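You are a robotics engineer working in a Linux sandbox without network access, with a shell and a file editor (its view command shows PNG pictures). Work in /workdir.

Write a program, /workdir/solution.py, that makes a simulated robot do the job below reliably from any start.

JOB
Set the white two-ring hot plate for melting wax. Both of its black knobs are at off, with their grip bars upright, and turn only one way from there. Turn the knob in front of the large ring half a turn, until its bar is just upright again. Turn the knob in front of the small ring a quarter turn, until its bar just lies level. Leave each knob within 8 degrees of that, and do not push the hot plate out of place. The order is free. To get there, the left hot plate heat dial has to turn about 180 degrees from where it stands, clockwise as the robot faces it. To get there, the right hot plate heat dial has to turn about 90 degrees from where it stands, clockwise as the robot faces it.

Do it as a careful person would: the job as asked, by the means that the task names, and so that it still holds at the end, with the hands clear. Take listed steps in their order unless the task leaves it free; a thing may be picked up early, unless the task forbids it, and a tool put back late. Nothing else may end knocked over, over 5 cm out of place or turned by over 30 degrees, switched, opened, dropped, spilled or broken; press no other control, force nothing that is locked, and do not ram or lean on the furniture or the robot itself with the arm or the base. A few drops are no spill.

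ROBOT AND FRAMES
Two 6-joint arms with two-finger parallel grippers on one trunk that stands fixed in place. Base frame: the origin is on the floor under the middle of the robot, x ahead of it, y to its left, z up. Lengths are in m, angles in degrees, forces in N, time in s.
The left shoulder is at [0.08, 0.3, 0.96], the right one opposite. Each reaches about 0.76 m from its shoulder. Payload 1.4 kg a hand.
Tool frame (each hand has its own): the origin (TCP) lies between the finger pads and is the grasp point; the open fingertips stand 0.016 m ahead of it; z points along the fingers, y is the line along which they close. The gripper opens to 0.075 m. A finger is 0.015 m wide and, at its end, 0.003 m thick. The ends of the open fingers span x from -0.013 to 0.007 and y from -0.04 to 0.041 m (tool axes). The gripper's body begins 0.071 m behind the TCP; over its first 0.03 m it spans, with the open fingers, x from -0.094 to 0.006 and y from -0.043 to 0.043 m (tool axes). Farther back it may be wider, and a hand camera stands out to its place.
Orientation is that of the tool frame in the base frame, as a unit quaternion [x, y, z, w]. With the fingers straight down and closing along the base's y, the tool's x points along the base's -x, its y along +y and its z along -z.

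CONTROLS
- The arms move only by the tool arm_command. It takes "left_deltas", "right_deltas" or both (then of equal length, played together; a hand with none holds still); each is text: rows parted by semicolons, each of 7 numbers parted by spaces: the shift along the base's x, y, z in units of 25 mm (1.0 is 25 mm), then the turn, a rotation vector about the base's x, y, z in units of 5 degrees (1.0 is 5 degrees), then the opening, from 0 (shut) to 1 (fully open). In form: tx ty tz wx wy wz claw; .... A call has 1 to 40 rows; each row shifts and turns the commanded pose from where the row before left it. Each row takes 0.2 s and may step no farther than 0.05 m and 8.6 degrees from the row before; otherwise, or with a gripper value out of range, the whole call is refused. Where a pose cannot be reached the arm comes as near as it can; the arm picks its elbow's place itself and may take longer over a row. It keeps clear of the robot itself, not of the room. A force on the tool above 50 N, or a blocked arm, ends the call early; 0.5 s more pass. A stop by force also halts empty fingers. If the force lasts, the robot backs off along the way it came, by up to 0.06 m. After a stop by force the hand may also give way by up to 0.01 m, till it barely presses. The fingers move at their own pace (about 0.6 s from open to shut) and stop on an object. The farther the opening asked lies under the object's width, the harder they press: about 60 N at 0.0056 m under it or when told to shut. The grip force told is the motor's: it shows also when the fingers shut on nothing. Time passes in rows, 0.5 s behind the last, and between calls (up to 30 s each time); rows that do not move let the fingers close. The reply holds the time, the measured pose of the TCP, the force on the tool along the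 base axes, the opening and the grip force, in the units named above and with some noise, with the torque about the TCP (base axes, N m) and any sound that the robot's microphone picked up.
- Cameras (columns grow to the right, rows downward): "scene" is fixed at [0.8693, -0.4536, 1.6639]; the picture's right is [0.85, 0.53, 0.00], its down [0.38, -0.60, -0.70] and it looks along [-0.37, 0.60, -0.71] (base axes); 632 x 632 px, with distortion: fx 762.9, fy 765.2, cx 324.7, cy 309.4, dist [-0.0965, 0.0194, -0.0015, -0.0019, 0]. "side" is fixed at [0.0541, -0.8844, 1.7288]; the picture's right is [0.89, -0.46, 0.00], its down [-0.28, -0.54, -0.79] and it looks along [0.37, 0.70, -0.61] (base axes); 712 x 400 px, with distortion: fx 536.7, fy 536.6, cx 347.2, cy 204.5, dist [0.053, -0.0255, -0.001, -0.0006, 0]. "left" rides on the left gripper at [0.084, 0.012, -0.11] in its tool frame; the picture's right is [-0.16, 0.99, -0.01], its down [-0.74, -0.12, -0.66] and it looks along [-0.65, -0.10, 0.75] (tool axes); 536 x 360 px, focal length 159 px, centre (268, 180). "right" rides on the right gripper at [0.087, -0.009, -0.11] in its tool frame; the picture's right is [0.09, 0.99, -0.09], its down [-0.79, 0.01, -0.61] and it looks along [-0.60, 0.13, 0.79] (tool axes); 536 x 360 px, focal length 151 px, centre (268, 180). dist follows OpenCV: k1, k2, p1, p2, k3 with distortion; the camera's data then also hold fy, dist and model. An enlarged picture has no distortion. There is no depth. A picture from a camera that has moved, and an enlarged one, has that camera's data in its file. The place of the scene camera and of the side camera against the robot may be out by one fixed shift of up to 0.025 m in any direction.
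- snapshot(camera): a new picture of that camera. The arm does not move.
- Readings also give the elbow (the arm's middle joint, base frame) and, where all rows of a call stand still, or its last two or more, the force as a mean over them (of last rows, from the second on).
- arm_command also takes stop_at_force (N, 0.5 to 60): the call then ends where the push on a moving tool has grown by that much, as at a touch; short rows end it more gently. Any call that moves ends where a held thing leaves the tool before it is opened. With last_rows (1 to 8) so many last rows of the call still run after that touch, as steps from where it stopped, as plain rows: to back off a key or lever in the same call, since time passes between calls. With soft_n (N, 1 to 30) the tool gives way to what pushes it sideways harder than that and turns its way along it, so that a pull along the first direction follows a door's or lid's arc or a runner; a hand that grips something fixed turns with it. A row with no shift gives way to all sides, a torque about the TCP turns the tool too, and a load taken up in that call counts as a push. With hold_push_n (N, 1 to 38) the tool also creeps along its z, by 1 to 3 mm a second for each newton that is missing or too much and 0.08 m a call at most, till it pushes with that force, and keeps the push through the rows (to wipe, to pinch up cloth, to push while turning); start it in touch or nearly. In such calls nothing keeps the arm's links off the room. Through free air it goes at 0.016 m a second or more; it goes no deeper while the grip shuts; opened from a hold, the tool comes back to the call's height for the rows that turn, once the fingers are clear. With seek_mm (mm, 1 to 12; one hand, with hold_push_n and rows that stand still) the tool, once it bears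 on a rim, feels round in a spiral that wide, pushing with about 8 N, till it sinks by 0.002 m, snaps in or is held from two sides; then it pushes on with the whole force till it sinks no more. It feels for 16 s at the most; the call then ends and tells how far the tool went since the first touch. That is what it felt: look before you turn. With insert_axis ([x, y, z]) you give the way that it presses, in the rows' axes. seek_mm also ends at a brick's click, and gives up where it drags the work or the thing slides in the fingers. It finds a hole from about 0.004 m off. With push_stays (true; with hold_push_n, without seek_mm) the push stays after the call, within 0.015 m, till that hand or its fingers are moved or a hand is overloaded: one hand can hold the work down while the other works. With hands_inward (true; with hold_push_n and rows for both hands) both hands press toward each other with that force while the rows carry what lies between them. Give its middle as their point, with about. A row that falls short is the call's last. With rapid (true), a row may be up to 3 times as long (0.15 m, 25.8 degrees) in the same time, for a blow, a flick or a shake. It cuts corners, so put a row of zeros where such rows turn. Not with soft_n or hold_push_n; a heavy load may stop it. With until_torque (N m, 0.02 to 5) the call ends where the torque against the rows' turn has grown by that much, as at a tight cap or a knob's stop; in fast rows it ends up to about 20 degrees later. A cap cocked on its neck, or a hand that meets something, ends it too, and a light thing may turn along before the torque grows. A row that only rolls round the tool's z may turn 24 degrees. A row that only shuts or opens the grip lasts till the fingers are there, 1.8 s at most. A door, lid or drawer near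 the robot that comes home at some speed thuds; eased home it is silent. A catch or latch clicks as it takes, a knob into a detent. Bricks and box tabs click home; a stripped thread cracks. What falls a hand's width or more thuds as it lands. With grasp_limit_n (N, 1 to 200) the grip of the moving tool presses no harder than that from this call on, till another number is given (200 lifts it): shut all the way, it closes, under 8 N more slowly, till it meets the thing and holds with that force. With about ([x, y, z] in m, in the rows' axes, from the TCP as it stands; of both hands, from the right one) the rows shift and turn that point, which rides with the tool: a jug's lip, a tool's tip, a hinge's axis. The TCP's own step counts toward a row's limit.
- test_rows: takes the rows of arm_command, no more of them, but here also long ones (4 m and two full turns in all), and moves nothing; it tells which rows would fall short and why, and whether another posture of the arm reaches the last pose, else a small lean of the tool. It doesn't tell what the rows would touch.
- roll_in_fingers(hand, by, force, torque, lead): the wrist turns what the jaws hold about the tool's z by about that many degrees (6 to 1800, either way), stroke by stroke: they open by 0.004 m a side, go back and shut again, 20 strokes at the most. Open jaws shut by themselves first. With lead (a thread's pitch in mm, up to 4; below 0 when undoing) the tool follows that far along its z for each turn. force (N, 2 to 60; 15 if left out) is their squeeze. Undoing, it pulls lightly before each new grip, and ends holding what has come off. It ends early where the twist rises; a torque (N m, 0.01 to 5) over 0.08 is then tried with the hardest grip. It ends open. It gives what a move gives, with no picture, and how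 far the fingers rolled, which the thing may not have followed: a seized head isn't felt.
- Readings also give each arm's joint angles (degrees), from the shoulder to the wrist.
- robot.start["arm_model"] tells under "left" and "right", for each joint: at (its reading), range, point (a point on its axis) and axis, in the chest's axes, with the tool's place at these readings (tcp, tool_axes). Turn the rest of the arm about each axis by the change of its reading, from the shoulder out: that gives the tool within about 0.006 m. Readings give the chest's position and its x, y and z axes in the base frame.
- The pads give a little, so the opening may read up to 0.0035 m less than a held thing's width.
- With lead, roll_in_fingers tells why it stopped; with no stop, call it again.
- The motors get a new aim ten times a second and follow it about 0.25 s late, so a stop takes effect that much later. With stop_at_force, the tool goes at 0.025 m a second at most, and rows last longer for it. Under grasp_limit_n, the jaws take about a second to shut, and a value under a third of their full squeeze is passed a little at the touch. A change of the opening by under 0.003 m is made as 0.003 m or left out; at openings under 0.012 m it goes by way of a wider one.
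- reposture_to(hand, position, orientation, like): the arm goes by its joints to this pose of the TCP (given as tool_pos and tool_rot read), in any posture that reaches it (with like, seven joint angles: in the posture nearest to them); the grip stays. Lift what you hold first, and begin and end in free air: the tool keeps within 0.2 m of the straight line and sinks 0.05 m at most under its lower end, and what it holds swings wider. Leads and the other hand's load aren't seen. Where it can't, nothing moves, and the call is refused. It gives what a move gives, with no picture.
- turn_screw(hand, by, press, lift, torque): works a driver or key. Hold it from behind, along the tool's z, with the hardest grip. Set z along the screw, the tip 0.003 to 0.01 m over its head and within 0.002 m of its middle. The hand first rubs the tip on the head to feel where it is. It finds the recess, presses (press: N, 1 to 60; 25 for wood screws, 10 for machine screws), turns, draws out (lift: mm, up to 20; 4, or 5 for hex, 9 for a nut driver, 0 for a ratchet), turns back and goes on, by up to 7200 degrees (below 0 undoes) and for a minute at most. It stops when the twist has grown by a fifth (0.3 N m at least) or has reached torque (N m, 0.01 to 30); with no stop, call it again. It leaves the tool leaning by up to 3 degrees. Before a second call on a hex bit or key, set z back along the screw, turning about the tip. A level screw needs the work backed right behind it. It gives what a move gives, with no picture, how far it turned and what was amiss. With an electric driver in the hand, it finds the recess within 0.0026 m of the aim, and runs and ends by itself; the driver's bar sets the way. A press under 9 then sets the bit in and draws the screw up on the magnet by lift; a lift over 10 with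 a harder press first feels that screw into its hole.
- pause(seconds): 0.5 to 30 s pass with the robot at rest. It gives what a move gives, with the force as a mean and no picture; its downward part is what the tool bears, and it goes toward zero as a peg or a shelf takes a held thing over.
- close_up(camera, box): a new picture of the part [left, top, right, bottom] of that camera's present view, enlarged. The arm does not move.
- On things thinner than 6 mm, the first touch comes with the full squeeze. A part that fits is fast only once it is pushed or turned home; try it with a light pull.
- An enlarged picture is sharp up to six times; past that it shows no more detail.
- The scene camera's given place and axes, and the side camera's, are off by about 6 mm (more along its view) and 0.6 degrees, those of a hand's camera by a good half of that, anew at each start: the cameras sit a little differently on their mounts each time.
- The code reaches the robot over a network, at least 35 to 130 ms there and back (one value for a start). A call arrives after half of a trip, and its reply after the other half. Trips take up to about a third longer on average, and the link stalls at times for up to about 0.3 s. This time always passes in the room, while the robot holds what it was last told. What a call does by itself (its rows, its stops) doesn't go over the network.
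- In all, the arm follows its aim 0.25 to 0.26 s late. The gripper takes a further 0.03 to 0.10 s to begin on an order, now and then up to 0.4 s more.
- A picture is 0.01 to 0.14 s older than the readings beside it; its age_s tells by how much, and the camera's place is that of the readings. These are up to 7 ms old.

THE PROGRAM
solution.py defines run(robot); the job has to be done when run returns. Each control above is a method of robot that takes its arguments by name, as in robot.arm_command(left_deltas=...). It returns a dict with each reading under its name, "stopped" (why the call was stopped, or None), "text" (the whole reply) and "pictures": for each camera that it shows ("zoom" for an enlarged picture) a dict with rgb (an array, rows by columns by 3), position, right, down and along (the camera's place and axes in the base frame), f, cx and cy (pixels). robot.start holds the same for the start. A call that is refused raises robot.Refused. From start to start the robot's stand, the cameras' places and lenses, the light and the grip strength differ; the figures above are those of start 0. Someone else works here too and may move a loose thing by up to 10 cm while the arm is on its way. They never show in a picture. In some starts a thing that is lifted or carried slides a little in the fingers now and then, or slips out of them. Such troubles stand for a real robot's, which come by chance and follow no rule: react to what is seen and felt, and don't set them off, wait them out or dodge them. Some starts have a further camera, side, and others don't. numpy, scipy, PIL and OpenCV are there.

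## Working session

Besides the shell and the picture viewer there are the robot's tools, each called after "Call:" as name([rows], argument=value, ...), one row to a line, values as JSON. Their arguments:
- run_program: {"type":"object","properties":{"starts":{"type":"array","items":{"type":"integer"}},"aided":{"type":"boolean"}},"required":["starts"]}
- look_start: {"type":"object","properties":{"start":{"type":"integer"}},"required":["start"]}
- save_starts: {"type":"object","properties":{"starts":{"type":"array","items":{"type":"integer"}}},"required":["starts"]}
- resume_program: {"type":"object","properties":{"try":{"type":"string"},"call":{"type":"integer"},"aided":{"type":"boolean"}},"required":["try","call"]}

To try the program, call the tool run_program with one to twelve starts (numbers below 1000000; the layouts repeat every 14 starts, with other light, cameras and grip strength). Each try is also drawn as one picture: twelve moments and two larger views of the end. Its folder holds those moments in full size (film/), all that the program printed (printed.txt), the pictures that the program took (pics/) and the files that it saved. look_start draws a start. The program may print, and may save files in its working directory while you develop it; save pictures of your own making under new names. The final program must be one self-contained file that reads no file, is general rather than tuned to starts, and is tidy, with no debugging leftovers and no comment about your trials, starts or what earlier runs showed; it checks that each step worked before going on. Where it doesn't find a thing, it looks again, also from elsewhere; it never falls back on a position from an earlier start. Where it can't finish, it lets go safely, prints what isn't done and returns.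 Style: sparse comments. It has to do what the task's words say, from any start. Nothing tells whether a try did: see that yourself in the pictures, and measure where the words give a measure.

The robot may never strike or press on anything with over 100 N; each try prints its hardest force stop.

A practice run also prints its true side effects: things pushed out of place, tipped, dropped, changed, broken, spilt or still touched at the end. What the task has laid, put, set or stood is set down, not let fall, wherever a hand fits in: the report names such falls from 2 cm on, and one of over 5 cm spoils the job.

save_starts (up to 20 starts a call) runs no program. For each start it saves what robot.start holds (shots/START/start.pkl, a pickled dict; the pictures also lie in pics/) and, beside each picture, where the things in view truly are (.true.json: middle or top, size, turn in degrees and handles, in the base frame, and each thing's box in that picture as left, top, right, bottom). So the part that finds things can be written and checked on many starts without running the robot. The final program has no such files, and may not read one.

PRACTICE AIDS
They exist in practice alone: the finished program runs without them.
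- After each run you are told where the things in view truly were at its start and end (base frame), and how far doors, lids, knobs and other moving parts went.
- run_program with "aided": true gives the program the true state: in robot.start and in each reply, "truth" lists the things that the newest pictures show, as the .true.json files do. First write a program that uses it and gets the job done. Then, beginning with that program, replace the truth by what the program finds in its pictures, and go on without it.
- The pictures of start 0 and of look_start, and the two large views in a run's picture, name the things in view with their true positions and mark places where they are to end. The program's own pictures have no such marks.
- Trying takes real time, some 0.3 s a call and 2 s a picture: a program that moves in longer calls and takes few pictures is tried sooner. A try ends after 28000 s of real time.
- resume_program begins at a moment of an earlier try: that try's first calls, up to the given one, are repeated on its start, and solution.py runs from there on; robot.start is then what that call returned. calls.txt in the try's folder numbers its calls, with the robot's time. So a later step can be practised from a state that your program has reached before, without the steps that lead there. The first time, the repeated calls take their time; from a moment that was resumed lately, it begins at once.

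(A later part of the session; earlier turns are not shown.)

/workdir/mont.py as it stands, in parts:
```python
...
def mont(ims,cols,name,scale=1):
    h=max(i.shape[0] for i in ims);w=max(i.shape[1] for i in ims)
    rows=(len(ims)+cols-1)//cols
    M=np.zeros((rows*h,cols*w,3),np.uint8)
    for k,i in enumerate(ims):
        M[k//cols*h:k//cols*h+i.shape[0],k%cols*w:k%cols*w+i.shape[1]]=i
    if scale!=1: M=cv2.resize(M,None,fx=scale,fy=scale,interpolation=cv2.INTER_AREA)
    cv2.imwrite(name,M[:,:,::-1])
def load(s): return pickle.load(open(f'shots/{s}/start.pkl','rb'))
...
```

View /workdir/v/m1.png

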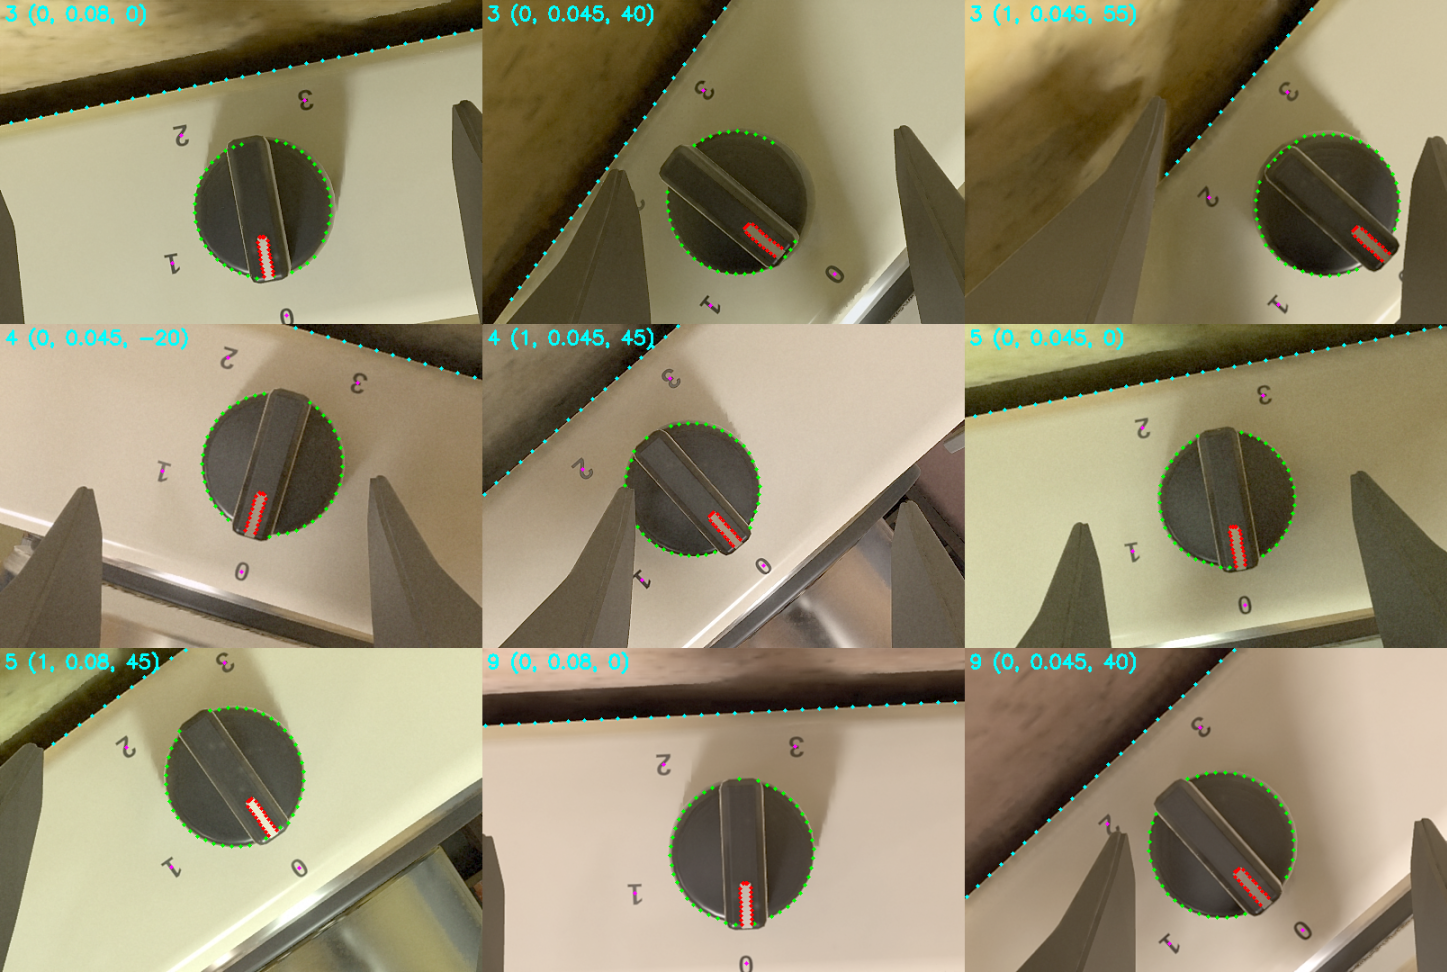

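```bash
cd /workdir && ls && cat src/a_head.py && cat src/b_vision.py
```

```text
base.py
feas.py
kin.py
mont.py
pics
runs
setg.py
shots
solution.py
src
start0
t1.py
t2.py
t3.py
util.py
v
"""Sets the two knobs of the hot plate.

The knobs sit too low for the hand to roll round their axis. So a hand takes each
knob by its rim from obliquely above and turns it in short strokes, while the hand's
camera measures where the knob is and where its pointer stands.
"""
from collections import namedtuple

import cv2
import numpy as np
from scipy import ndimage
from scipy.optimize import least_squares
from scipy.spatial.transform import Rotation

UP = np.array([0.0, 0.0, 1.0])
GOALS = {"left": 180.0, "right": 90.0}

# The hot plate in a knob's frame: x right, y up along the panel, z out of the panel.
PANEL_TILT = np.radians(10.4)
KNOB_SPACING = 0.230
KNOB_HEIGHT = 0.041
RIM_RADIUS, RIM_DEPTH = 0.0164, 0.0102
POINTER = np.array([0.01108, 0.00493, 0.00112, 0.0227])  # middle's radius, half length, half width, depth
NUMERALS = np.array([[-0.0002, 0.0279], [0.026, 0.0092], [0.0177, -0.0216], [-0.0141, -0.0243]])
PANEL_FOOT = -0.0327

# The gripper in the tool frame.
STROKE = 0.075


class Failed(Exception):
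    pass


class Pose(namedtuple("Pose", "p R")):
    def __matmul__(self, other):
        return Pose(self.p + self.R @ other.p, self.R @ other.R)

    def inverse(self):
        return Pose(-self.R.T @ self.p, self.R.T)

    def apply(self, points):
        return np.asarray(points) @ self.R.T + self.p

    def shifted(self, by):
        return Pose(self.p + by, self.R)


def unit(v):
    return v / np.linalg.norm(v, axis=-1, keepdims=True)


def turn(vector):
    return Rotation.from_rotvec(vector).as_matrix()


def turn_between(a, b):
    return Rotation.from_matrix(b.R @ a.R.T).as_rotvec()


def points(x, y, z):
    return np.stack(np.broadcast_arrays(x, y, z), axis=-1).astype(float)


def clockwise(degrees):
    return turn([0, 0, -np.radians(degrees)])


# ---------------------------------------------------------------- seeing

class View:
    def __init__(self, picture, offset=0.0):
        axes = np.column_stack([picture[k] for k in ("right", "down", "along")])
        self.pose = Pose(np.asarray(picture["position"]) + offset, axes)
        self.f = picture["f"]
        self.centre = np.array([picture["cx"], picture["cy"]]) - 0.5
        self.raw = picture["rgb"].astype(np.float32) @ np.float32([0.35, 0.45, 0.2])
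        self.grey = cv2.GaussianBlur(self.raw, (0, 0), 0.8)

    def project(self, places):
        c = (places - self.pose.p) @ self.pose.R
        return self.f * c[..., :2] / np.maximum(c[..., 2:], 1e-4) + self.centre

    def ray(self, pixels):
        xy = (np.asarray(pixels) - self.centre) / self.f
        return unit(points(xy[..., 0], xy[..., 1], 1) @ self.pose.R.T)

    def sample(self, places):
        """Brightness at these places; nan outside the picture."""
        uv = self.project(places)
        return ndimage.map_coordinates(self.grey, [uv[..., 1], uv[..., 0]], order=1, cval=np.nan)

    def tone(self, places):
        return np.log(self.sample(places) + 8)

    def edges(self, places, normals, reach):
        """The sharpest step from dark to light along each normal, and whether it is a clear one."""
        steps = np.arange(-reach - 6e-4, reach + 6e-4, 1e-4)
        profile = self.sample(places[:, None] + steps[:, None] * normals[:, None])
        slope = np.nan_to_num(ndimage.gaussian_filter1d(profile, 1.5, axis=1, order=1))
        i, k = np.arange(len(places)), 6 + slope[:, 6:-6].argmax(axis=1)
        a, b, c = slope[i, k - 1], slope[i, k], slope[i, k + 1]
        at = steps[k] + 5e-5 * np.clip((c - a) / np.maximum(2 * b - a - c, 1e-6), -1, 1)
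        clear = (b >= np.maximum(a, c)) & (profile[i, k + 5] > 1.2 * profile[i, k - 5] + 3)
        return places + at[:, None] * normals, clear


def centre_on_rim(view, knob):
    """Moves the knob's frame onto the best dark disc near it."""
    cell, span, pad = 0.0006, 60, 38
    axis = np.arange(-span - pad, span + pad + 1) * cell
    tone = view.tone(knob.apply(points(axis, axis[:, None], RIM_DEPTH)))
    around = np.arange(40) * np.pi / 20
    spokes = np.column_stack([np.sin(around), np.cos(around)])

    def shifted(by):
        i, j = pad + np.round(by / cell).astype(int)
        return tone[i:i + 2 * span + 1, j:j + 2 * span + 1]

    scales = np.arange(0.84, 1.19, 0.02)
    score = np.array([
        np.mean([np.nan_to_num(np.clip(shifted(s * (r + 0.001)) - shifted(s * (r - 0.001)), -0.3, 0.7))
                 for s in spokes], axis=0) for r in scales * RIM_RADIUS])
    score = ndimage.gaussian_filter(score, 1, mode="nearest")
    k, i, j = np.unravel_index(score.argmax(), score.shape)
    if score[k, i, j] < 0.2:
        return None
    seen = knob.apply([axis[pad + j], axis[pad + i], RIM_DEPTH])
    return Pose(view.pose.p + (seen - view.pose.p) / scales[k] - RIM_DEPTH * knob.R[:, 2], knob.R)


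def find_pointer(view, knob):
    """Angle of the white stripe on the bar, and its offset from where the knob's frame puts it."""
    middle, length, _, depth = POINTER
    stations = middle + length * np.array([-1.3, -0.8, -0.4, 0, 0.4, 0.8])
    probe = points(np.array([-24, -6, 0, 6, 24]) * 1e-4, stations[:, None], depth)
    axis = np.arange(-8, 9) * 0.0005
    offsets = points(axis, axis[:, None], 0).reshape(-1, 3)
    angles = np.arange(-40, 250, 3.0)
    score = []
    for angle in angles:
        tone = view.tone(knob.apply(probe @ clockwise(angle).T + offsets[:, None, None]))
        stripe = tone[:, 1:, 1:4].min(axis=2)
        sides = stripe - tone[:, 1:, ::4].max(axis=2)
        score.append((sides.mean(axis=1) + sides.min(axis=1) + stripe[:, 0] - tone[:, 0, 2]) / 3)
    score = np.nan_to_num(score)
    i, j = np.unravel_index(score.argmax(), score.shape)
    return (angles[i], offsets[j]) if score[i, j] > 0.15 else None


def rim_outline(view, knob):
    around = np.arange(48) * np.pi / 24
    spokes = points(np.cos(around), np.sin(around), 0)
    eye = knob.inverse().apply(view.pose.p)
    # Seen at a grazing angle the rim's wall mirrors the panel, and its front edge is the outline.
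    grazing = (spokes @ eye - RIM_RADIUS) / eye[2]
    sharp = abs(grazing - 0.14) > 0.06
    outline = spokes * RIM_RADIUS + points(0, 0, np.where(grazing < 0.14, RIM_DEPTH, 0.001))
    return outline[sharp], spokes[sharp]


def pointer_outline():
    middle, length, width, depth = POINTER
    along, across = middle + length * np.linspace(-0.8, 0.8, 9), width * np.linspace(-0.5, 0.5, 5)
    sides = [(points(s * width, along, depth), [-s, 0, 0]) for s in (-1, 1)]
    sides.append((points(across, middle - length, depth), [0, 1, 0]))
    return np.vstack([p for p, _ in sides]), np.vstack([np.tile(n, (len(p), 1)) for p, n in sides])


def find_numerals(view, knob):
    axis = np.arange(-45, 46) * 2e-4
    found = {}
    for number, (x, y) in enumerate(NUMERALS):
        patch = knob.apply(points(x + axis, y + axis[:, None], 0))
        grey = np.nan_to_num(view.sample(patch))
        ground = ndimage.grey_closing(grey, size=11)
        ink = (ground - grey) / (ground + 8)
        labels, _ = ndimage.label(ink > 0.2, np.ones((3, 3)))
        for label, box in enumerate(ndimage.find_objects(labels), 1):
            tall, wide = (s.stop - s.start for s in box)
            if 18 <= tall <= 29 and 10 <= wide <= 23:
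                i, j = ndimage.center_of_mass(ink * (labels == label))
                if np.hypot(i - 45, j - 45) < 22:
                    found[number] = knob.apply([x + (j - 45) * 2e-4, y + (i - 45) * 2e-4, 0])
    return found


def match_marks(view, knob, angle, offset, reach):
    """For rim, pointer, panel foot and numerals: model points, normals and where they are seen."""
    def match(model, normals, frame, how_far):
        seen, clear = view.edges(frame.apply(model), normals @ frame.R.T, how_far)
        return model[clear], normals[clear], seen[clear]

    along = np.linspace(-0.06, 0.06, 31)
    numerals = find_numerals(view, knob)
    return [match(*rim_outline(view, knob), knob, reach),
            match(*pointer_outline(), knob @ Pose(offset, clockwise(angle)), 0.0008),
            match(points(along, PANEL_FOOT, 0), points(0 * along, 1, 0), knob, 2 * reach),
            (np.repeat(points(*NUMERALS[list(numerals)].T, 0), 2, axis=0),
             np.tile(np.eye(3)[:2], (len(numerals), 1)),
             np.repeat(np.reshape(list(numerals.values()), (-1, 3)), 2, axis=0))]


def mark_errors(view, marks, knob, angle):
    errors = []
    for (model, normals, seen), spin in zip(marks, (0, angle, 0, 0)):
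        back = Pose(knob.p, knob.R @ clockwise(spin)).inverse()
        eye = back.apply(view.pose.p)
        rays = back.apply(seen) - eye
        hits = eye + rays * (model[:, 2:] - eye[2]) / rays[:, 2:]
        errors.append(((hits - model) * normals).sum(axis=1))
    return errors


def fit_knob(view, guess):
    """The knob's frame and its pointer's angle from a close-up, or None."""
    knob = centre_on_rim(view, guess)
    pointer = find_pointer(view, knob) if knob else None
    if pointer is None:
        return None
    angle, offset = pointer

    def varied(x):
        return Pose(knob.p + x[:3] * 1e-3, turn(np.radians(x[3:6])) @ knob.R), angle + x[6]

    def misfit(x):
        pose, spin = varied(x)
        errors = mark_errors(view, marks, pose, spin)
        robust = [weight * np.arcsinh(e / 1.5e-4) for e, weight in zip(errors, (1, 1, 1, 3))]
        return np.concatenate(robust + [np.degrees(turn_between(guess, pose)) / 4])

    for reach in (0.0015, 0.001, 0.0006):
        marks = match_marks(view, knob, angle, offset, reach)
        knob, angle = varied(least_squares(misfit, np.zeros(7), loss="soft_l1", max_nfev=25).x)
        offset = np.zeros(3)
    rim, stripe, foot, numerals = (np.sum(abs(e) < 4e-4) for e in mark_errors(view, marks, knob, angle))
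    DEBUG.update(marks=marks, counts=(rim, stripe, foot, numerals))  #DBG
    if rim >= 16 and stripe >= 15 and (numerals >= 4 or foot >= 8):
        return knob, angle
    return None


DEBUG = {}  #DBG
```

```bash
cd /workdir && cat base.py kin.py feas.py mont.py util.py t2.py && cat solution.py
```

```text
import numpy as np, cv2, pickle
from scipy.spatial.transform import Rotation as Rot
np.set_printoptions(precision=4,suppress=True,linewidth=160)
UP=np.array([0,0,1.])
def unit(v): return np.asarray(v,float)/np.linalg.norm(v)
def proj(p,X):
    X=np.atleast_2d(X); d=X-p['position']; c=np.c_[d@p['right'],d@p['down'],d@p['along']]
    K=np.array([[p['f'],0,p['cx']],[0,p.get('fy',p['f']),p['cy']],[0,0,1]])
    return cv2.projectPoints(c,np.zeros(3),np.zeros(3),K,np.array(p.get('dist',np.zeros(5)),float))[0].reshape(-1,2)
def frame(n):
    n=unit(n); r=unit(np.cross(UP,n)); w=np.cross(n,r); return np.c_[r,w,n]
def grip_rot(F,alpha,theta):
    r,w,n=F.T; a,t=np.radians([alpha,theta]); b=np.cos(t)*w+np.sin(t)*r
    z=-(np.cos(a)*n+np.sin(a)*b); x=np.sin(a)*n-np.cos(a)*b
    return np.c_[x,np.cross(z,x),z]
class Arm:
    def __init__(s,robot,side):
        s.robot,s.side=robot,side; s.read(robot.start); s.cp,s.cR=s.p.copy(),s.R.copy(); s.claw=1.
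    def read(s,r):
        s.r=r; s.p=np.array(r[s.side+'_tool_pos']); s.R=Rot.from_quat(r[s.side+'_tool_rot']).as_matrix()
    def log(s,tag=''):
        r=s.r;h=s.side
        print(tag,'t',r['clock'],'p',s.p,'err',np.round((s.p-s.cp)*1000,1),np.round(np.degrees(Rot.from_matrix(s.R@s.cR.T).as_rotvec()),1),'F',r[h+'_wrist_force'],r[h+'_torque'],'w',r[h+'_gripper_width'],r[h+'_gripper_force'],'q',r[h+'_joint angles'],r['stopped'])
    def path(s,poses,claw=None,**kw):
        if claw is not None: s.claw=claw
        rows=[]
        for p,R in poses:
            d=(p-s.cp)/0.025; w=np.degrees(Rot.from_matrix(R@s.cR.T).as_rotvec())/5
            rows.append(' '.join('%.5f'%x for x in [*d,*w,s.claw])); s.cp,s.cR=p.copy(),R.copy()
        for i in range(0,len(rows),40):
            s.read(s.robot.arm_command(**{s.side+'_deltas':';'.join(rows[i:i+40])},**kw))
    def go(s,p,R=None,claw=None,step=0.02,turn=6,hold=1,**kw):
        R=s.cR if R is None else R; p=np.array(p,float)
        w=Rot.from_matrix(R@s.cR.T).as_rotvec()
        n=int(max(1,np.ceil(np.linalg.norm(p-s.cp)/step),np.ceil(np.degrees(np.linalg.norm(w))/turn)))
        P=[(s.cp+(p-s.cp)*k/n,Rot.from_rotvec(w*k/n).as_matrix()@s.cR) for k in range(1,n+1)]
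        s.path(P+[P[-1]]*hold,claw,**kw)
def zoom(robot,cam,pic,X,half):
    u,v=proj(pic,X)[0]; H,W=pic['rgb'].shape[:2]; hw=half*W/H
    u=np.clip(u,hw,W-hw);v=np.clip(v,half,H-half)
    return robot.close_up(camera=cam,box=[int(u-hw),int(v-half),int(u+hw),int(v+half)])
def dial(r,side):
    return next((t for t in r['truth'] if t['name'].startswith(side+' hot plate')),None)
class Kin:
    def __init__(self,start,side):
        m=start['arm_model'][side]; P=np.array(m['point'])+start['chest position']; A=np.array(m['axis'])
        T=np.array(m['tool_axes']).T; tcp=np.array(m['tcp'])+start['chest position']
        self.root=np.r_[P[0,:2],P[1,2]]; self.neck=np.linalg.norm((P[1]-P[0])[:2])
        self.upper=np.linalg.norm(P[3]-P[1]); self.fore=np.linalg.norm(P[4]-P[3])
        W=P[6]+A[6]*((P[5]-P[6])@A[6]); self.link=np.linalg.norm(W-P[4]); self.wrist=T.T@(W-tcp)
    def fk(self,q):
        a=np.cumsum(q[1:4]); L=np.array([self.upper,self.fore,self.link]); r=self.neck+L@np.sin(a)
        R=(Rot.from_euler('z',q[0])*Rot.from_euler('YXZ',[a[2],q[4],q[5]])).as_matrix()
        return self.root+[r*np.cos(q[0]),r*np.sin(q[0]),L@np.cos(a)]-R@self.wrist,R
    def ik(self,p,R):
        W=p+R@self.wrist-self.root; yaw=np.arctan2(W[1],W[0])
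        pit,side,roll=(Rot.from_euler('z',-yaw)*Rot.from_matrix(R)).as_euler('YXZ'); pit%=2*np.pi
        r=np.hypot(*W[:2])-self.neck-self.link*np.sin(pit); h=W[2]-self.link*np.cos(pit)
        c=(r*r+h*h-self.upper**2-self.fore**2)/(2*self.upper*self.fore)
        e=np.arccos(min(c,1)); s=np.arctan2(r,h)-np.arctan2(self.fore*np.sin(e),self.upper+self.fore*np.cos(e))
        return np.array([yaw,s,e,pit-s-e,side,roll])
from base import *
from mont import load
import json
def ik(side,p,R):
    sg=1 if side=='left' else -1
    W=p+R@[-0.044,0,-0.1654]-[0.06,0.3*sg,0.96]
    yaw=np.arctan2(W[1],W[0]); Rz=Rot.from_euler('z',yaw).as_matrix()
    L=Rz.T@R; z=L[:,2]
    pit=np.arctan2(z[0],z[2]); side_=np.arcsin(z[1])
    a6=np.array([np.cos(pit),0,-np.sin(pit)])
    roll=np.arctan2(np.cross(a6,L[:,0])@z,a6@L[:,0])
    r=np.hypot(*W[:2])-0.02-0.074*np.sin(pit); h=W[2]-0.074*np.cos(pit)
    d=np.hypot(r,h); c=(d*d-0.264**2-0.2523**2)/(2*0.264*0.2523)
    if c>1: return None,d
    e=np.arccos(c); q2=np.arctan2(r,h)-np.arctan2(0.2523*np.sin(e),0.264+0.2523*c)
    q=np.degrees([-sg*yaw,q2,0,e+0.24,pit%(2*np.pi)-q2-e-0.24,np.pi/2+sg*side_,roll])
    return q,d
def hull(w):
    P=[]
    for s in(-1,1):
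        for x,y,z in((0.006,0.003,0.017),(-0.005,0.003,0.017),(0.006,0.007,-0.01),(0.006,0.024,-0.05),(0.006,0.024,-0.07),(-0.094,0.024,-0.05),(-0.094,0.024,-0.07),(-0.05,0.015,-0.035),(-0.05,0.024,-0.05),(-0.03,0.006,-0.013)):
            P.append([x,s*(y+w/2),z])
        for x in(0.006,-0.044,-0.094):
            for z in(-0.071,-0.09): P.append([x,s*0.043,z])
    for z in(-0.1,-0.14,-0.19):
        for a in np.arange(8)*np.pi/4: P.append([-0.044+0.029*np.cos(a),0.029*np.sin(a),z])
    return np.array(P)
H=hull(0.056)
def clear(piv,F,p,R,side='left'):
    n=F[:,2]; f=unit([n[0],n[1],0]); r=F[:,0]
    P=np.vstack([H,[0.093,0.008 if side=='left' else -0.008,-0.12]])@R.T+p-piv; rad=np.r_[np.zeros(len(H)),0.016]
    ff,rr,hh=P@f,P@r,P[:,2]+0.041
    counter=hh-rad
    def box(a,b): return np.where((a>0)&(b>0),np.hypot(a,b),np.maximum(a,b))
    low=box(0.10-ff,hh-0.023)-rad
    far=np.linalg.norm(P+piv-p,axis=1)>0.05
    plate=box(P@n,hh-0.075)[far]
    pan=box(np.hypot(ff+0.141,rr)-0.105,hh-0.198)
    return np.array([counter.min(),low.min(),plate.min(),pan.min()])
if __name__=='__main__':
    F=frame([-0.984,0,0.18]); TH=list(range(-60,91,10))
    print('clear  ',' '.join('%4d'%t for t in TH))
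    for al in range(10,56,5):
        print(al,'    ',' '.join('%3d'%(1000*(c:=clear(np.zeros(3),F,F[:,2]*0.020,grip_rot(F,al,t))).min())+'clpP'[c.argmin()] for t in TH))
    for s in (0,1,7,9,10):
        T=json.load(open(f'shots/{s}/pics/000_scene.true.json'))['things']
        for k,side in((0,'left'),(1,'left'),(1,'right')):
            t=T[k]; F=frame(t['axis']); piv=np.array(t['pivot'])
            print(s,t['name'][:5],side,piv)
            for al in (20,25,30,35,40):
                print('  ',al,' ',' '.join('%4d'%(1000*(0.5163-ik(side,piv+F[:,2]*0.02,grip_rot(F,al,t))[1])) for t in TH))
    d=load(1); print(ik('left',np.array(d['left_tool_pos']),Rot.from_quat(d['left_tool_rot']).as_matrix()),d['left_joint angles'])
    d=load(3); print(ik('right',np.array(d['right_tool_pos']),Rot.from_quat(d['right_tool_rot']).as_matrix()),d['right_joint angles'])
import sys,pickle,numpy as np,cv2
def mont(ims,cols,name,scale=1):
    h=max(i.shape[0] for i in ims);w=max(i.shape[1] for i in ims)
    rows=(len(ims)+cols-1)//cols
    M=np.zeros((rows*h,cols*w,3),np.uint8)
    for k,i in enumerate(ims):
        M[k//cols*h:k//cols*h+i.shape[0],k%cols*w:k%cols*w+i.shape[1]]=i
    if scale!=1: M=cv2.resize(M,None,fx=scale,fy=scale,interpolation=cv2.INTER_AREA)
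    cv2.imwrite(name,M[:,:,::-1])
def load(s): return pickle.load(open(f'shots/{s}/start.pkl','rb'))
def lab(im,t):
    im=np.ascontiguousarray(im).copy(); cv2.putText(im,str(t),(5,22),0,0.7,(0,255,255),2); return im
import numpy as np, cv2, json
from scipy.spatial.transform import Rotation as Rot
def pic(path):
    p=json.load(open(path+'.json')); p={k:(np.array(v) if isinstance(v,list) else v) for k,v in p.items()}
    p['rgb']=cv2.imread(path+'.png')[:,:,::-1].copy(); return p
def proj(p,X):
    X=np.atleast_2d(X); d=X-p['position']; c=np.c_[d@p['right'],d@p['down'],d@p['along']]
    K=np.array([[p['f'],0,p['cx']],[0,p.get('fy',p['f']),p['cy']],[0,0,1]])
    return cv2.projectPoints(c,np.zeros(3),np.zeros(3),K,np.array(p.get('dist',np.zeros(5)),float))[0].reshape(-1,2)
import pickle,time
exec(open('src/a_head.py').read()+open('src/b_vision.py').read())
from mont import mont,lab
np.set_printoptions(precision=1,suppress=True,linewidth=160)
def draw(pic,v,t):
    im=(255*(pic['rgb']/255.)**0.6).astype(np.uint8)
    for m,c in zip(DEBUG.get('marks',[]),((0,255,0),(255,0,0),(0,255,255),(255,0,255))):
        for u in v.project(m[2]): cv2.circle(im,tuple(np.round(u).astype(int)),2,c,-1)
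    return lab(im,t)
if __name__=='__main__':
  ims=[]
  for s in (3,4,5,9):
    d=pickle.load(open(f'runs/004_start{s}/data.pkl','rb'))
    for e in d['D']:
        if e['tag']=='look': continue
        g=Pose(d['P'][e['tag'][0]],d['F']); v=View(e['zoom'][0]); t=time.time(); DEBUG.clear()
        r=fit_knob(v,g); ims.append(draw(e['zoom'][0],v,f"{s} {e['tag']}"))
        if r is None: print(s,e['tag'],'FAIL',DEBUG.get('counts')); continue
        print(s,e['tag'],(r[0].p-g.p)*1000,np.degrees(turn_between(g,r[0])),'ang %.1f'%r[1],np.array(DEBUG['counts']),np.array([np.median(abs(x))*1e5 for x in mark_errors(v,DEBUG['marks'],*r) if len(x)]),'%.2fs'%(time.time()-t))
  mont(ims[::3][:9],3,'v/m1.png',0.9)
import numpy as np, cv2, pickle
from scipy.spatial.transform import Rotation as Rot
np.set_printoptions(precision=4,suppress=True,linewidth=160)
UP=np.array([0,0,1.])
def unit(v): return np.asarray(v,float)/np.linalg.norm(v)
def proj(p,X):
    X=np.atleast_2d(X); d=X-p['position']; c=np.c_[d@p['right'],d@p['down'],d@p['along']]
    K=np.array([[p['f'],0,p['cx']],[0,p.get('fy',p['f']),p['cy']],[0,0,1]])
    return cv2.projectPoints(c,np.zeros(3),np.zeros(3),K,np.array(p.get('dist',np.zeros(5)),float))[0].reshape(-1,2)
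def frame(n):
    n=unit(n); r=unit(np.cross(UP,n)); w=np.cross(n,r); return np.c_[r,w,n]
def grip_rot(F,alpha,theta):
    r,w,n=F.T; a,t=np.radians([alpha,theta]); b=np.cos(t)*w+np.sin(t)*r
    z=-(np.cos(a)*n+np.sin(a)*b); x=np.sin(a)*n-np.cos(a)*b
    return np.c_[x,np.cross(z,x),z]
class Arm:
    def __init__(s,robot,side):
        s.robot,s.side=robot,side; s.read(robot.start); s.cp,s.cR=s.p.copy(),s.R.copy(); s.claw=1.
    def read(s,r):
        s.r=r; s.p=np.array(r[s.side+'_tool_pos']); s.R=Rot.from_quat(r[s.side+'_tool_rot']).as_matrix()
    def log(s,tag=''):
        r=s.r;h=s.side
        print(tag,'t',r['clock'],'p',s.p,'err',np.round((s.p-s.cp)*1000,1),np.round(np.degrees(Rot.from_matrix(s.R@s.cR.T).as_rotvec()),1),'F',r[h+'_wrist_force'],r[h+'_torque'],'w',r[h+'_gripper_width'],r[h+'_gripper_force'],'q',r[h+'_joint angles'],r['stopped'])
    def path(s,poses,claw=None,**kw):
        if claw is not None: s.claw=claw
        rows=[]
        for p,R in poses:
            d=(p-s.cp)/0.025; w=np.degrees(Rot.from_matrix(R@s.cR.T).as_rotvec())/5
            rows.append(' '.join('%.5f'%x for x in [*d,*w,s.claw])); s.cp,s.cR=p.copy(),R.copy()
        for i in range(0,len(rows),40):
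            s.read(s.robot.arm_command(**{s.side+'_deltas':';'.join(rows[i:i+40])},**kw))
    def go(s,p,R=None,claw=None,step=0.02,turn=6,hold=1,**kw):
        R=s.cR if R is None else R; p=np.array(p,float)
        w=Rot.from_matrix(R@s.cR.T).as_rotvec()
        n=int(max(1,np.ceil(np.linalg.norm(p-s.cp)/step),np.ceil(np.degrees(np.linalg.norm(w))/turn)))
        P=[(s.cp+(p-s.cp)*k/n,Rot.from_rotvec(w*k/n).as_matrix()@s.cR) for k in range(1,n+1)]
        s.path(P+[P[-1]]*hold,claw,**kw)
def zoom(robot,cam,pic,X,half):
    u,v=proj(pic,X)[0]; H,W=pic['rgb'].shape[:2]; hw=half*W/H
    u=np.clip(u,hw,W-hw);v=np.clip(v,half,H-half)
    return robot.close_up(camera=cam,box=[int(u-hw),int(v-half),int(u+hw),int(v+half)])
def dial(r,side):
    return next((t for t in r['truth'] if t['name'].startswith(side+' hot plate')),None)
class Kin:
    def __init__(self,start,side):
        m=start['arm_model'][side]; P=np.array(m['point'])+start['chest position']; A=np.array(m['axis'])
        T=np.array(m['tool_axes']).T; tcp=np.array(m['tcp'])+start['chest position']
        self.root=np.r_[P[0,:2],P[1,2]]; self.neck=np.linalg.norm((P[1]-P[0])[:2])
        self.upper=np.linalg.norm(P[3]-P[1]); self.fore=np.linalg.norm(P[4]-P[3])
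        W=P[6]+A[6]*((P[5]-P[6])@A[6]); self.link=np.linalg.norm(W-P[4]); self.wrist=T.T@(W-tcp)
    def fk(self,q):
        a=np.cumsum(q[1:4]); L=np.array([self.upper,self.fore,self.link]); r=self.neck+L@np.sin(a)
        R=(Rot.from_euler('z',q[0])*Rot.from_euler('YXZ',[a[2],q[4],q[5]])).as_matrix()
        return self.root+[r*np.cos(q[0]),r*np.sin(q[0]),L@np.cos(a)]-R@self.wrist,R
    def ik(self,p,R):
        W=p+R@self.wrist-self.root; yaw=np.arctan2(W[1],W[0])
        pit,side,roll=(Rot.from_euler('z',-yaw)*Rot.from_matrix(R)).as_euler('YXZ'); pit%=2*np.pi
        r=np.hypot(*W[:2])-self.neck-self.link*np.sin(pit); h=W[2]-self.link*np.cos(pit)
        c=(r*r+h*h-self.upper**2-self.fore**2)/(2*self.upper*self.fore)
        e=np.arccos(min(c,1)); s=np.arctan2(r,h)-np.arctan2(self.fore*np.sin(e),self.upper+self.fore*np.cos(e))
        return np.array([yaw,s,e,pit-s-e,side,roll])
def run(robot):
    s=robot.start; a=Arm(robot,'left'); k=Kin(s,'left')
    if a.cp[2]<1.0: a.go([a.cp[0],a.cp[1],1.01])
    a.go([0.42,0.2,1.09],grip_rot(frame([-1,0,0]),40,0))
    F=frame([-1,0,0.18]); rng=np.random.default_rng(0); D=[]; th=0; c=np.array([0.63,0.2,0.995]); p=c.copy()
    for i in range(120):
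        kind=rng.integers(3)
        if kind==0: th=np.clip(th+rng.uniform(-30,30),-20,60)
        elif kind==1: p=c+rng.uniform(-1,1,3)*[0.025,0.01,0.01]
        else: p=p+rng.normal(0,0.002,3)
        slow=rng.integers(2)
        a.go(p,grip_rot(F,31,th),step=[0.02,0.002][slow],turn=[6,1.5][slow],hold=3)
        if "out of reach" in a.r["text"]: print("OUT",i)
        D.append(dict(kind=kind,slow=slow,cp=a.cp,p=a.p,qc=k.ik(a.cp,a.cR),q=k.ik(a.p,a.R),F=np.r_[a.r['left_wrist_force'],a.r['left_torque']]))
    pickle.dump(D,open('data.pkl','wb'))
```

View /workdir/start0/pics/000_scene.png

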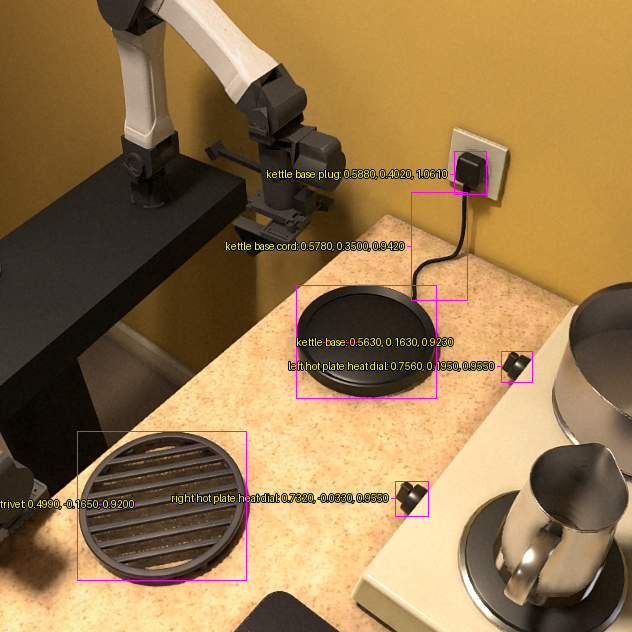

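```bash
cd /workdir && python t2.py | tail -8 && cp v/m1.png v/m2.png && python - <<'E'
import pickle
from mont import *
ims=[]
for s in (3,4,5,9):
    d=pickle.load(open(f'runs/004_start{s}/data.pkl','rb'))
    for e in d['D']:
        print(s,e['tag'],e['side'],e['p'],e['w'])
        if e['tag']=='look': ims.append(e['wide']['rgb'])
mont(ims[:6],2,'v/m1.png')
E
```

```text
5 (1, 0.045, 55) [ 3.3 -0.  -6.3] [-0.8  1.   0.9] ang 0.7 [38 23 17  6] [5.1 2.2 1.8 2. ] 0.18s
9 (0, 0.08, 0) [-5.4  3.3 10.5] [-0.7 -1.3 -1.3] ang -0.2 [39 23 29  8] [7.8 2.3 2.5 7.3] 0.20s
9 (0, 0.045, 0) [-6.   4.2  9.6] [-0.7 -1.7 -1.3] ang -0.3 [38 23 29  8] [3.2 2.2 1.3 3.5] 0.19s
9 (0, 0.045, -20) [-7.  5. 10.] [-0.7 -1.5 -1.6] ang -0.1 [36 23 25  8] [4.5 3.2 2.2 3. ] 0.19s
9 (0, 0.045, 40) [-6.1 -1.5  9.9] [-0.7 -2.5 -0.9] ang 0.4 [39 23 22  7] [3.1 3.6 4.4 5.7] 0.20s
9 (1, 0.08, 45) [ 13.2  -2.1 -21. ] [ 0.3  3.8 -0.7] ang -0.5 [42 23 11  7] [6.5 4.8 2.1 1.8] 0.20s
9 (1, 0.045, 45) [ 15.5  -5.3 -18.2] [ 0.3  3.7 -1. ] ang 0.4 [37 23 12  6] [6.3 0.9 5.9 1.1] 0.19s
9 (1, 0.045, 55) [ 16.9  -4.9 -17.9] [ 0.6  4.6 -0.8] ang 0.4 [32 23 14  8] [6.2 2.  6.2 2.8] 0.20s
3 look left [0.4207 0.2003 1.0886] 0.075
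3 (0, 0.08, 0) left [0.5603 0.3045 0.9826] 0.075
3 (0, 0.045, 0) left [0.5974 0.3058 0.9791] 0.0529
3 (0, 0.045, -20) left [0.5996 0.3062 0.9816] 0.0529
3 (0, 0.045, 40) left [0.5991 0.3077 0.9827] 0.0529
3 look right [ 0.4184 -0.2024  1.0919] 0.075
3 (1, 0.08, 45) right [0.5744 0.0703 0.9853] 0.075
3 (1, 0.045, 45) right [0.6074 0.0768 0.9817] 0.0529
3 (1, 0.045, 55) right [0.6094 0.0818 0.9742] 0.0529
4 look left [0.4212 0.1996 1.0886] 0.075
4 (0, 0.08, 0) left [0.5985 0.2168 0.9801] 0.075
4 (0, 0.045, 0) left [0.6368 0.2113 0.9779] 0.053
4 (0, 0.045, -20) left [0.6379 0.2117 0.9746] 0.053
4 (0, 0.045, 40) left [0.6385 0.2137 0.9798] 0.053
4 look right [ 0.4185 -0.2007  1.0909] 0.075
4 (1, 0.08, 45) right [ 0.5773 -0.017   0.9786] 0.075
4 (1, 0.045, 45) right [ 0.611  -0.0165  0.9766] 0.053
4 (1, 0.045, 55) right [ 0.6121 -0.0153  0.9652] 0.053
5 look left [0.4201 0.2004 1.0884] 0.0751
5 (0, 0.08, 0) left [0.5856 0.242  0.9715] 0.0751
5 (0, 0.045, 0) left [0.6217 0.2408 0.968 ] 0.053
5 (0, 0.045, -20) left [0.6238 0.2413 0.9663] 0.053
5 (0, 0.045, 40) left [0.6237 0.2423 0.9715] 0.053
5 look right [ 0.4177 -0.2012  1.0911] 0.0751
5 (1, 0.08, 45) right [0.5791 0.0084 0.9713] 0.0751
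5 (1, 0.045, 45) right [0.6147 0.0114 0.9693] 0.053
5 (1, 0.045, 55) right [0.6157 0.012  0.9591] 0.053
9 look left [0.4195 0.2011 1.0889] 0.075
9 (0, 0.08, 0) left [0.6147 0.2465 0.9705] 0.075
9 (0, 0.045, 0) left [0.651  0.2457 0.9681] 0.053
9 (0, 0.045, -20) left [0.6521 0.2472 0.9614] 0.053
9 (0, 0.045, 40) left [0.6538 0.2488 0.9705] 0.053
9 look right [ 0.4207 -0.2002  1.0886] 0.075
9 (1, 0.08, 45) right [0.6143 0.013  0.9718] 0.075
9 (1, 0.045, 45) right [0.6469 0.019  0.9685] 0.053
9 (1, 0.045, 55) right [0.649  0.0183 0.9543] 0.053
```

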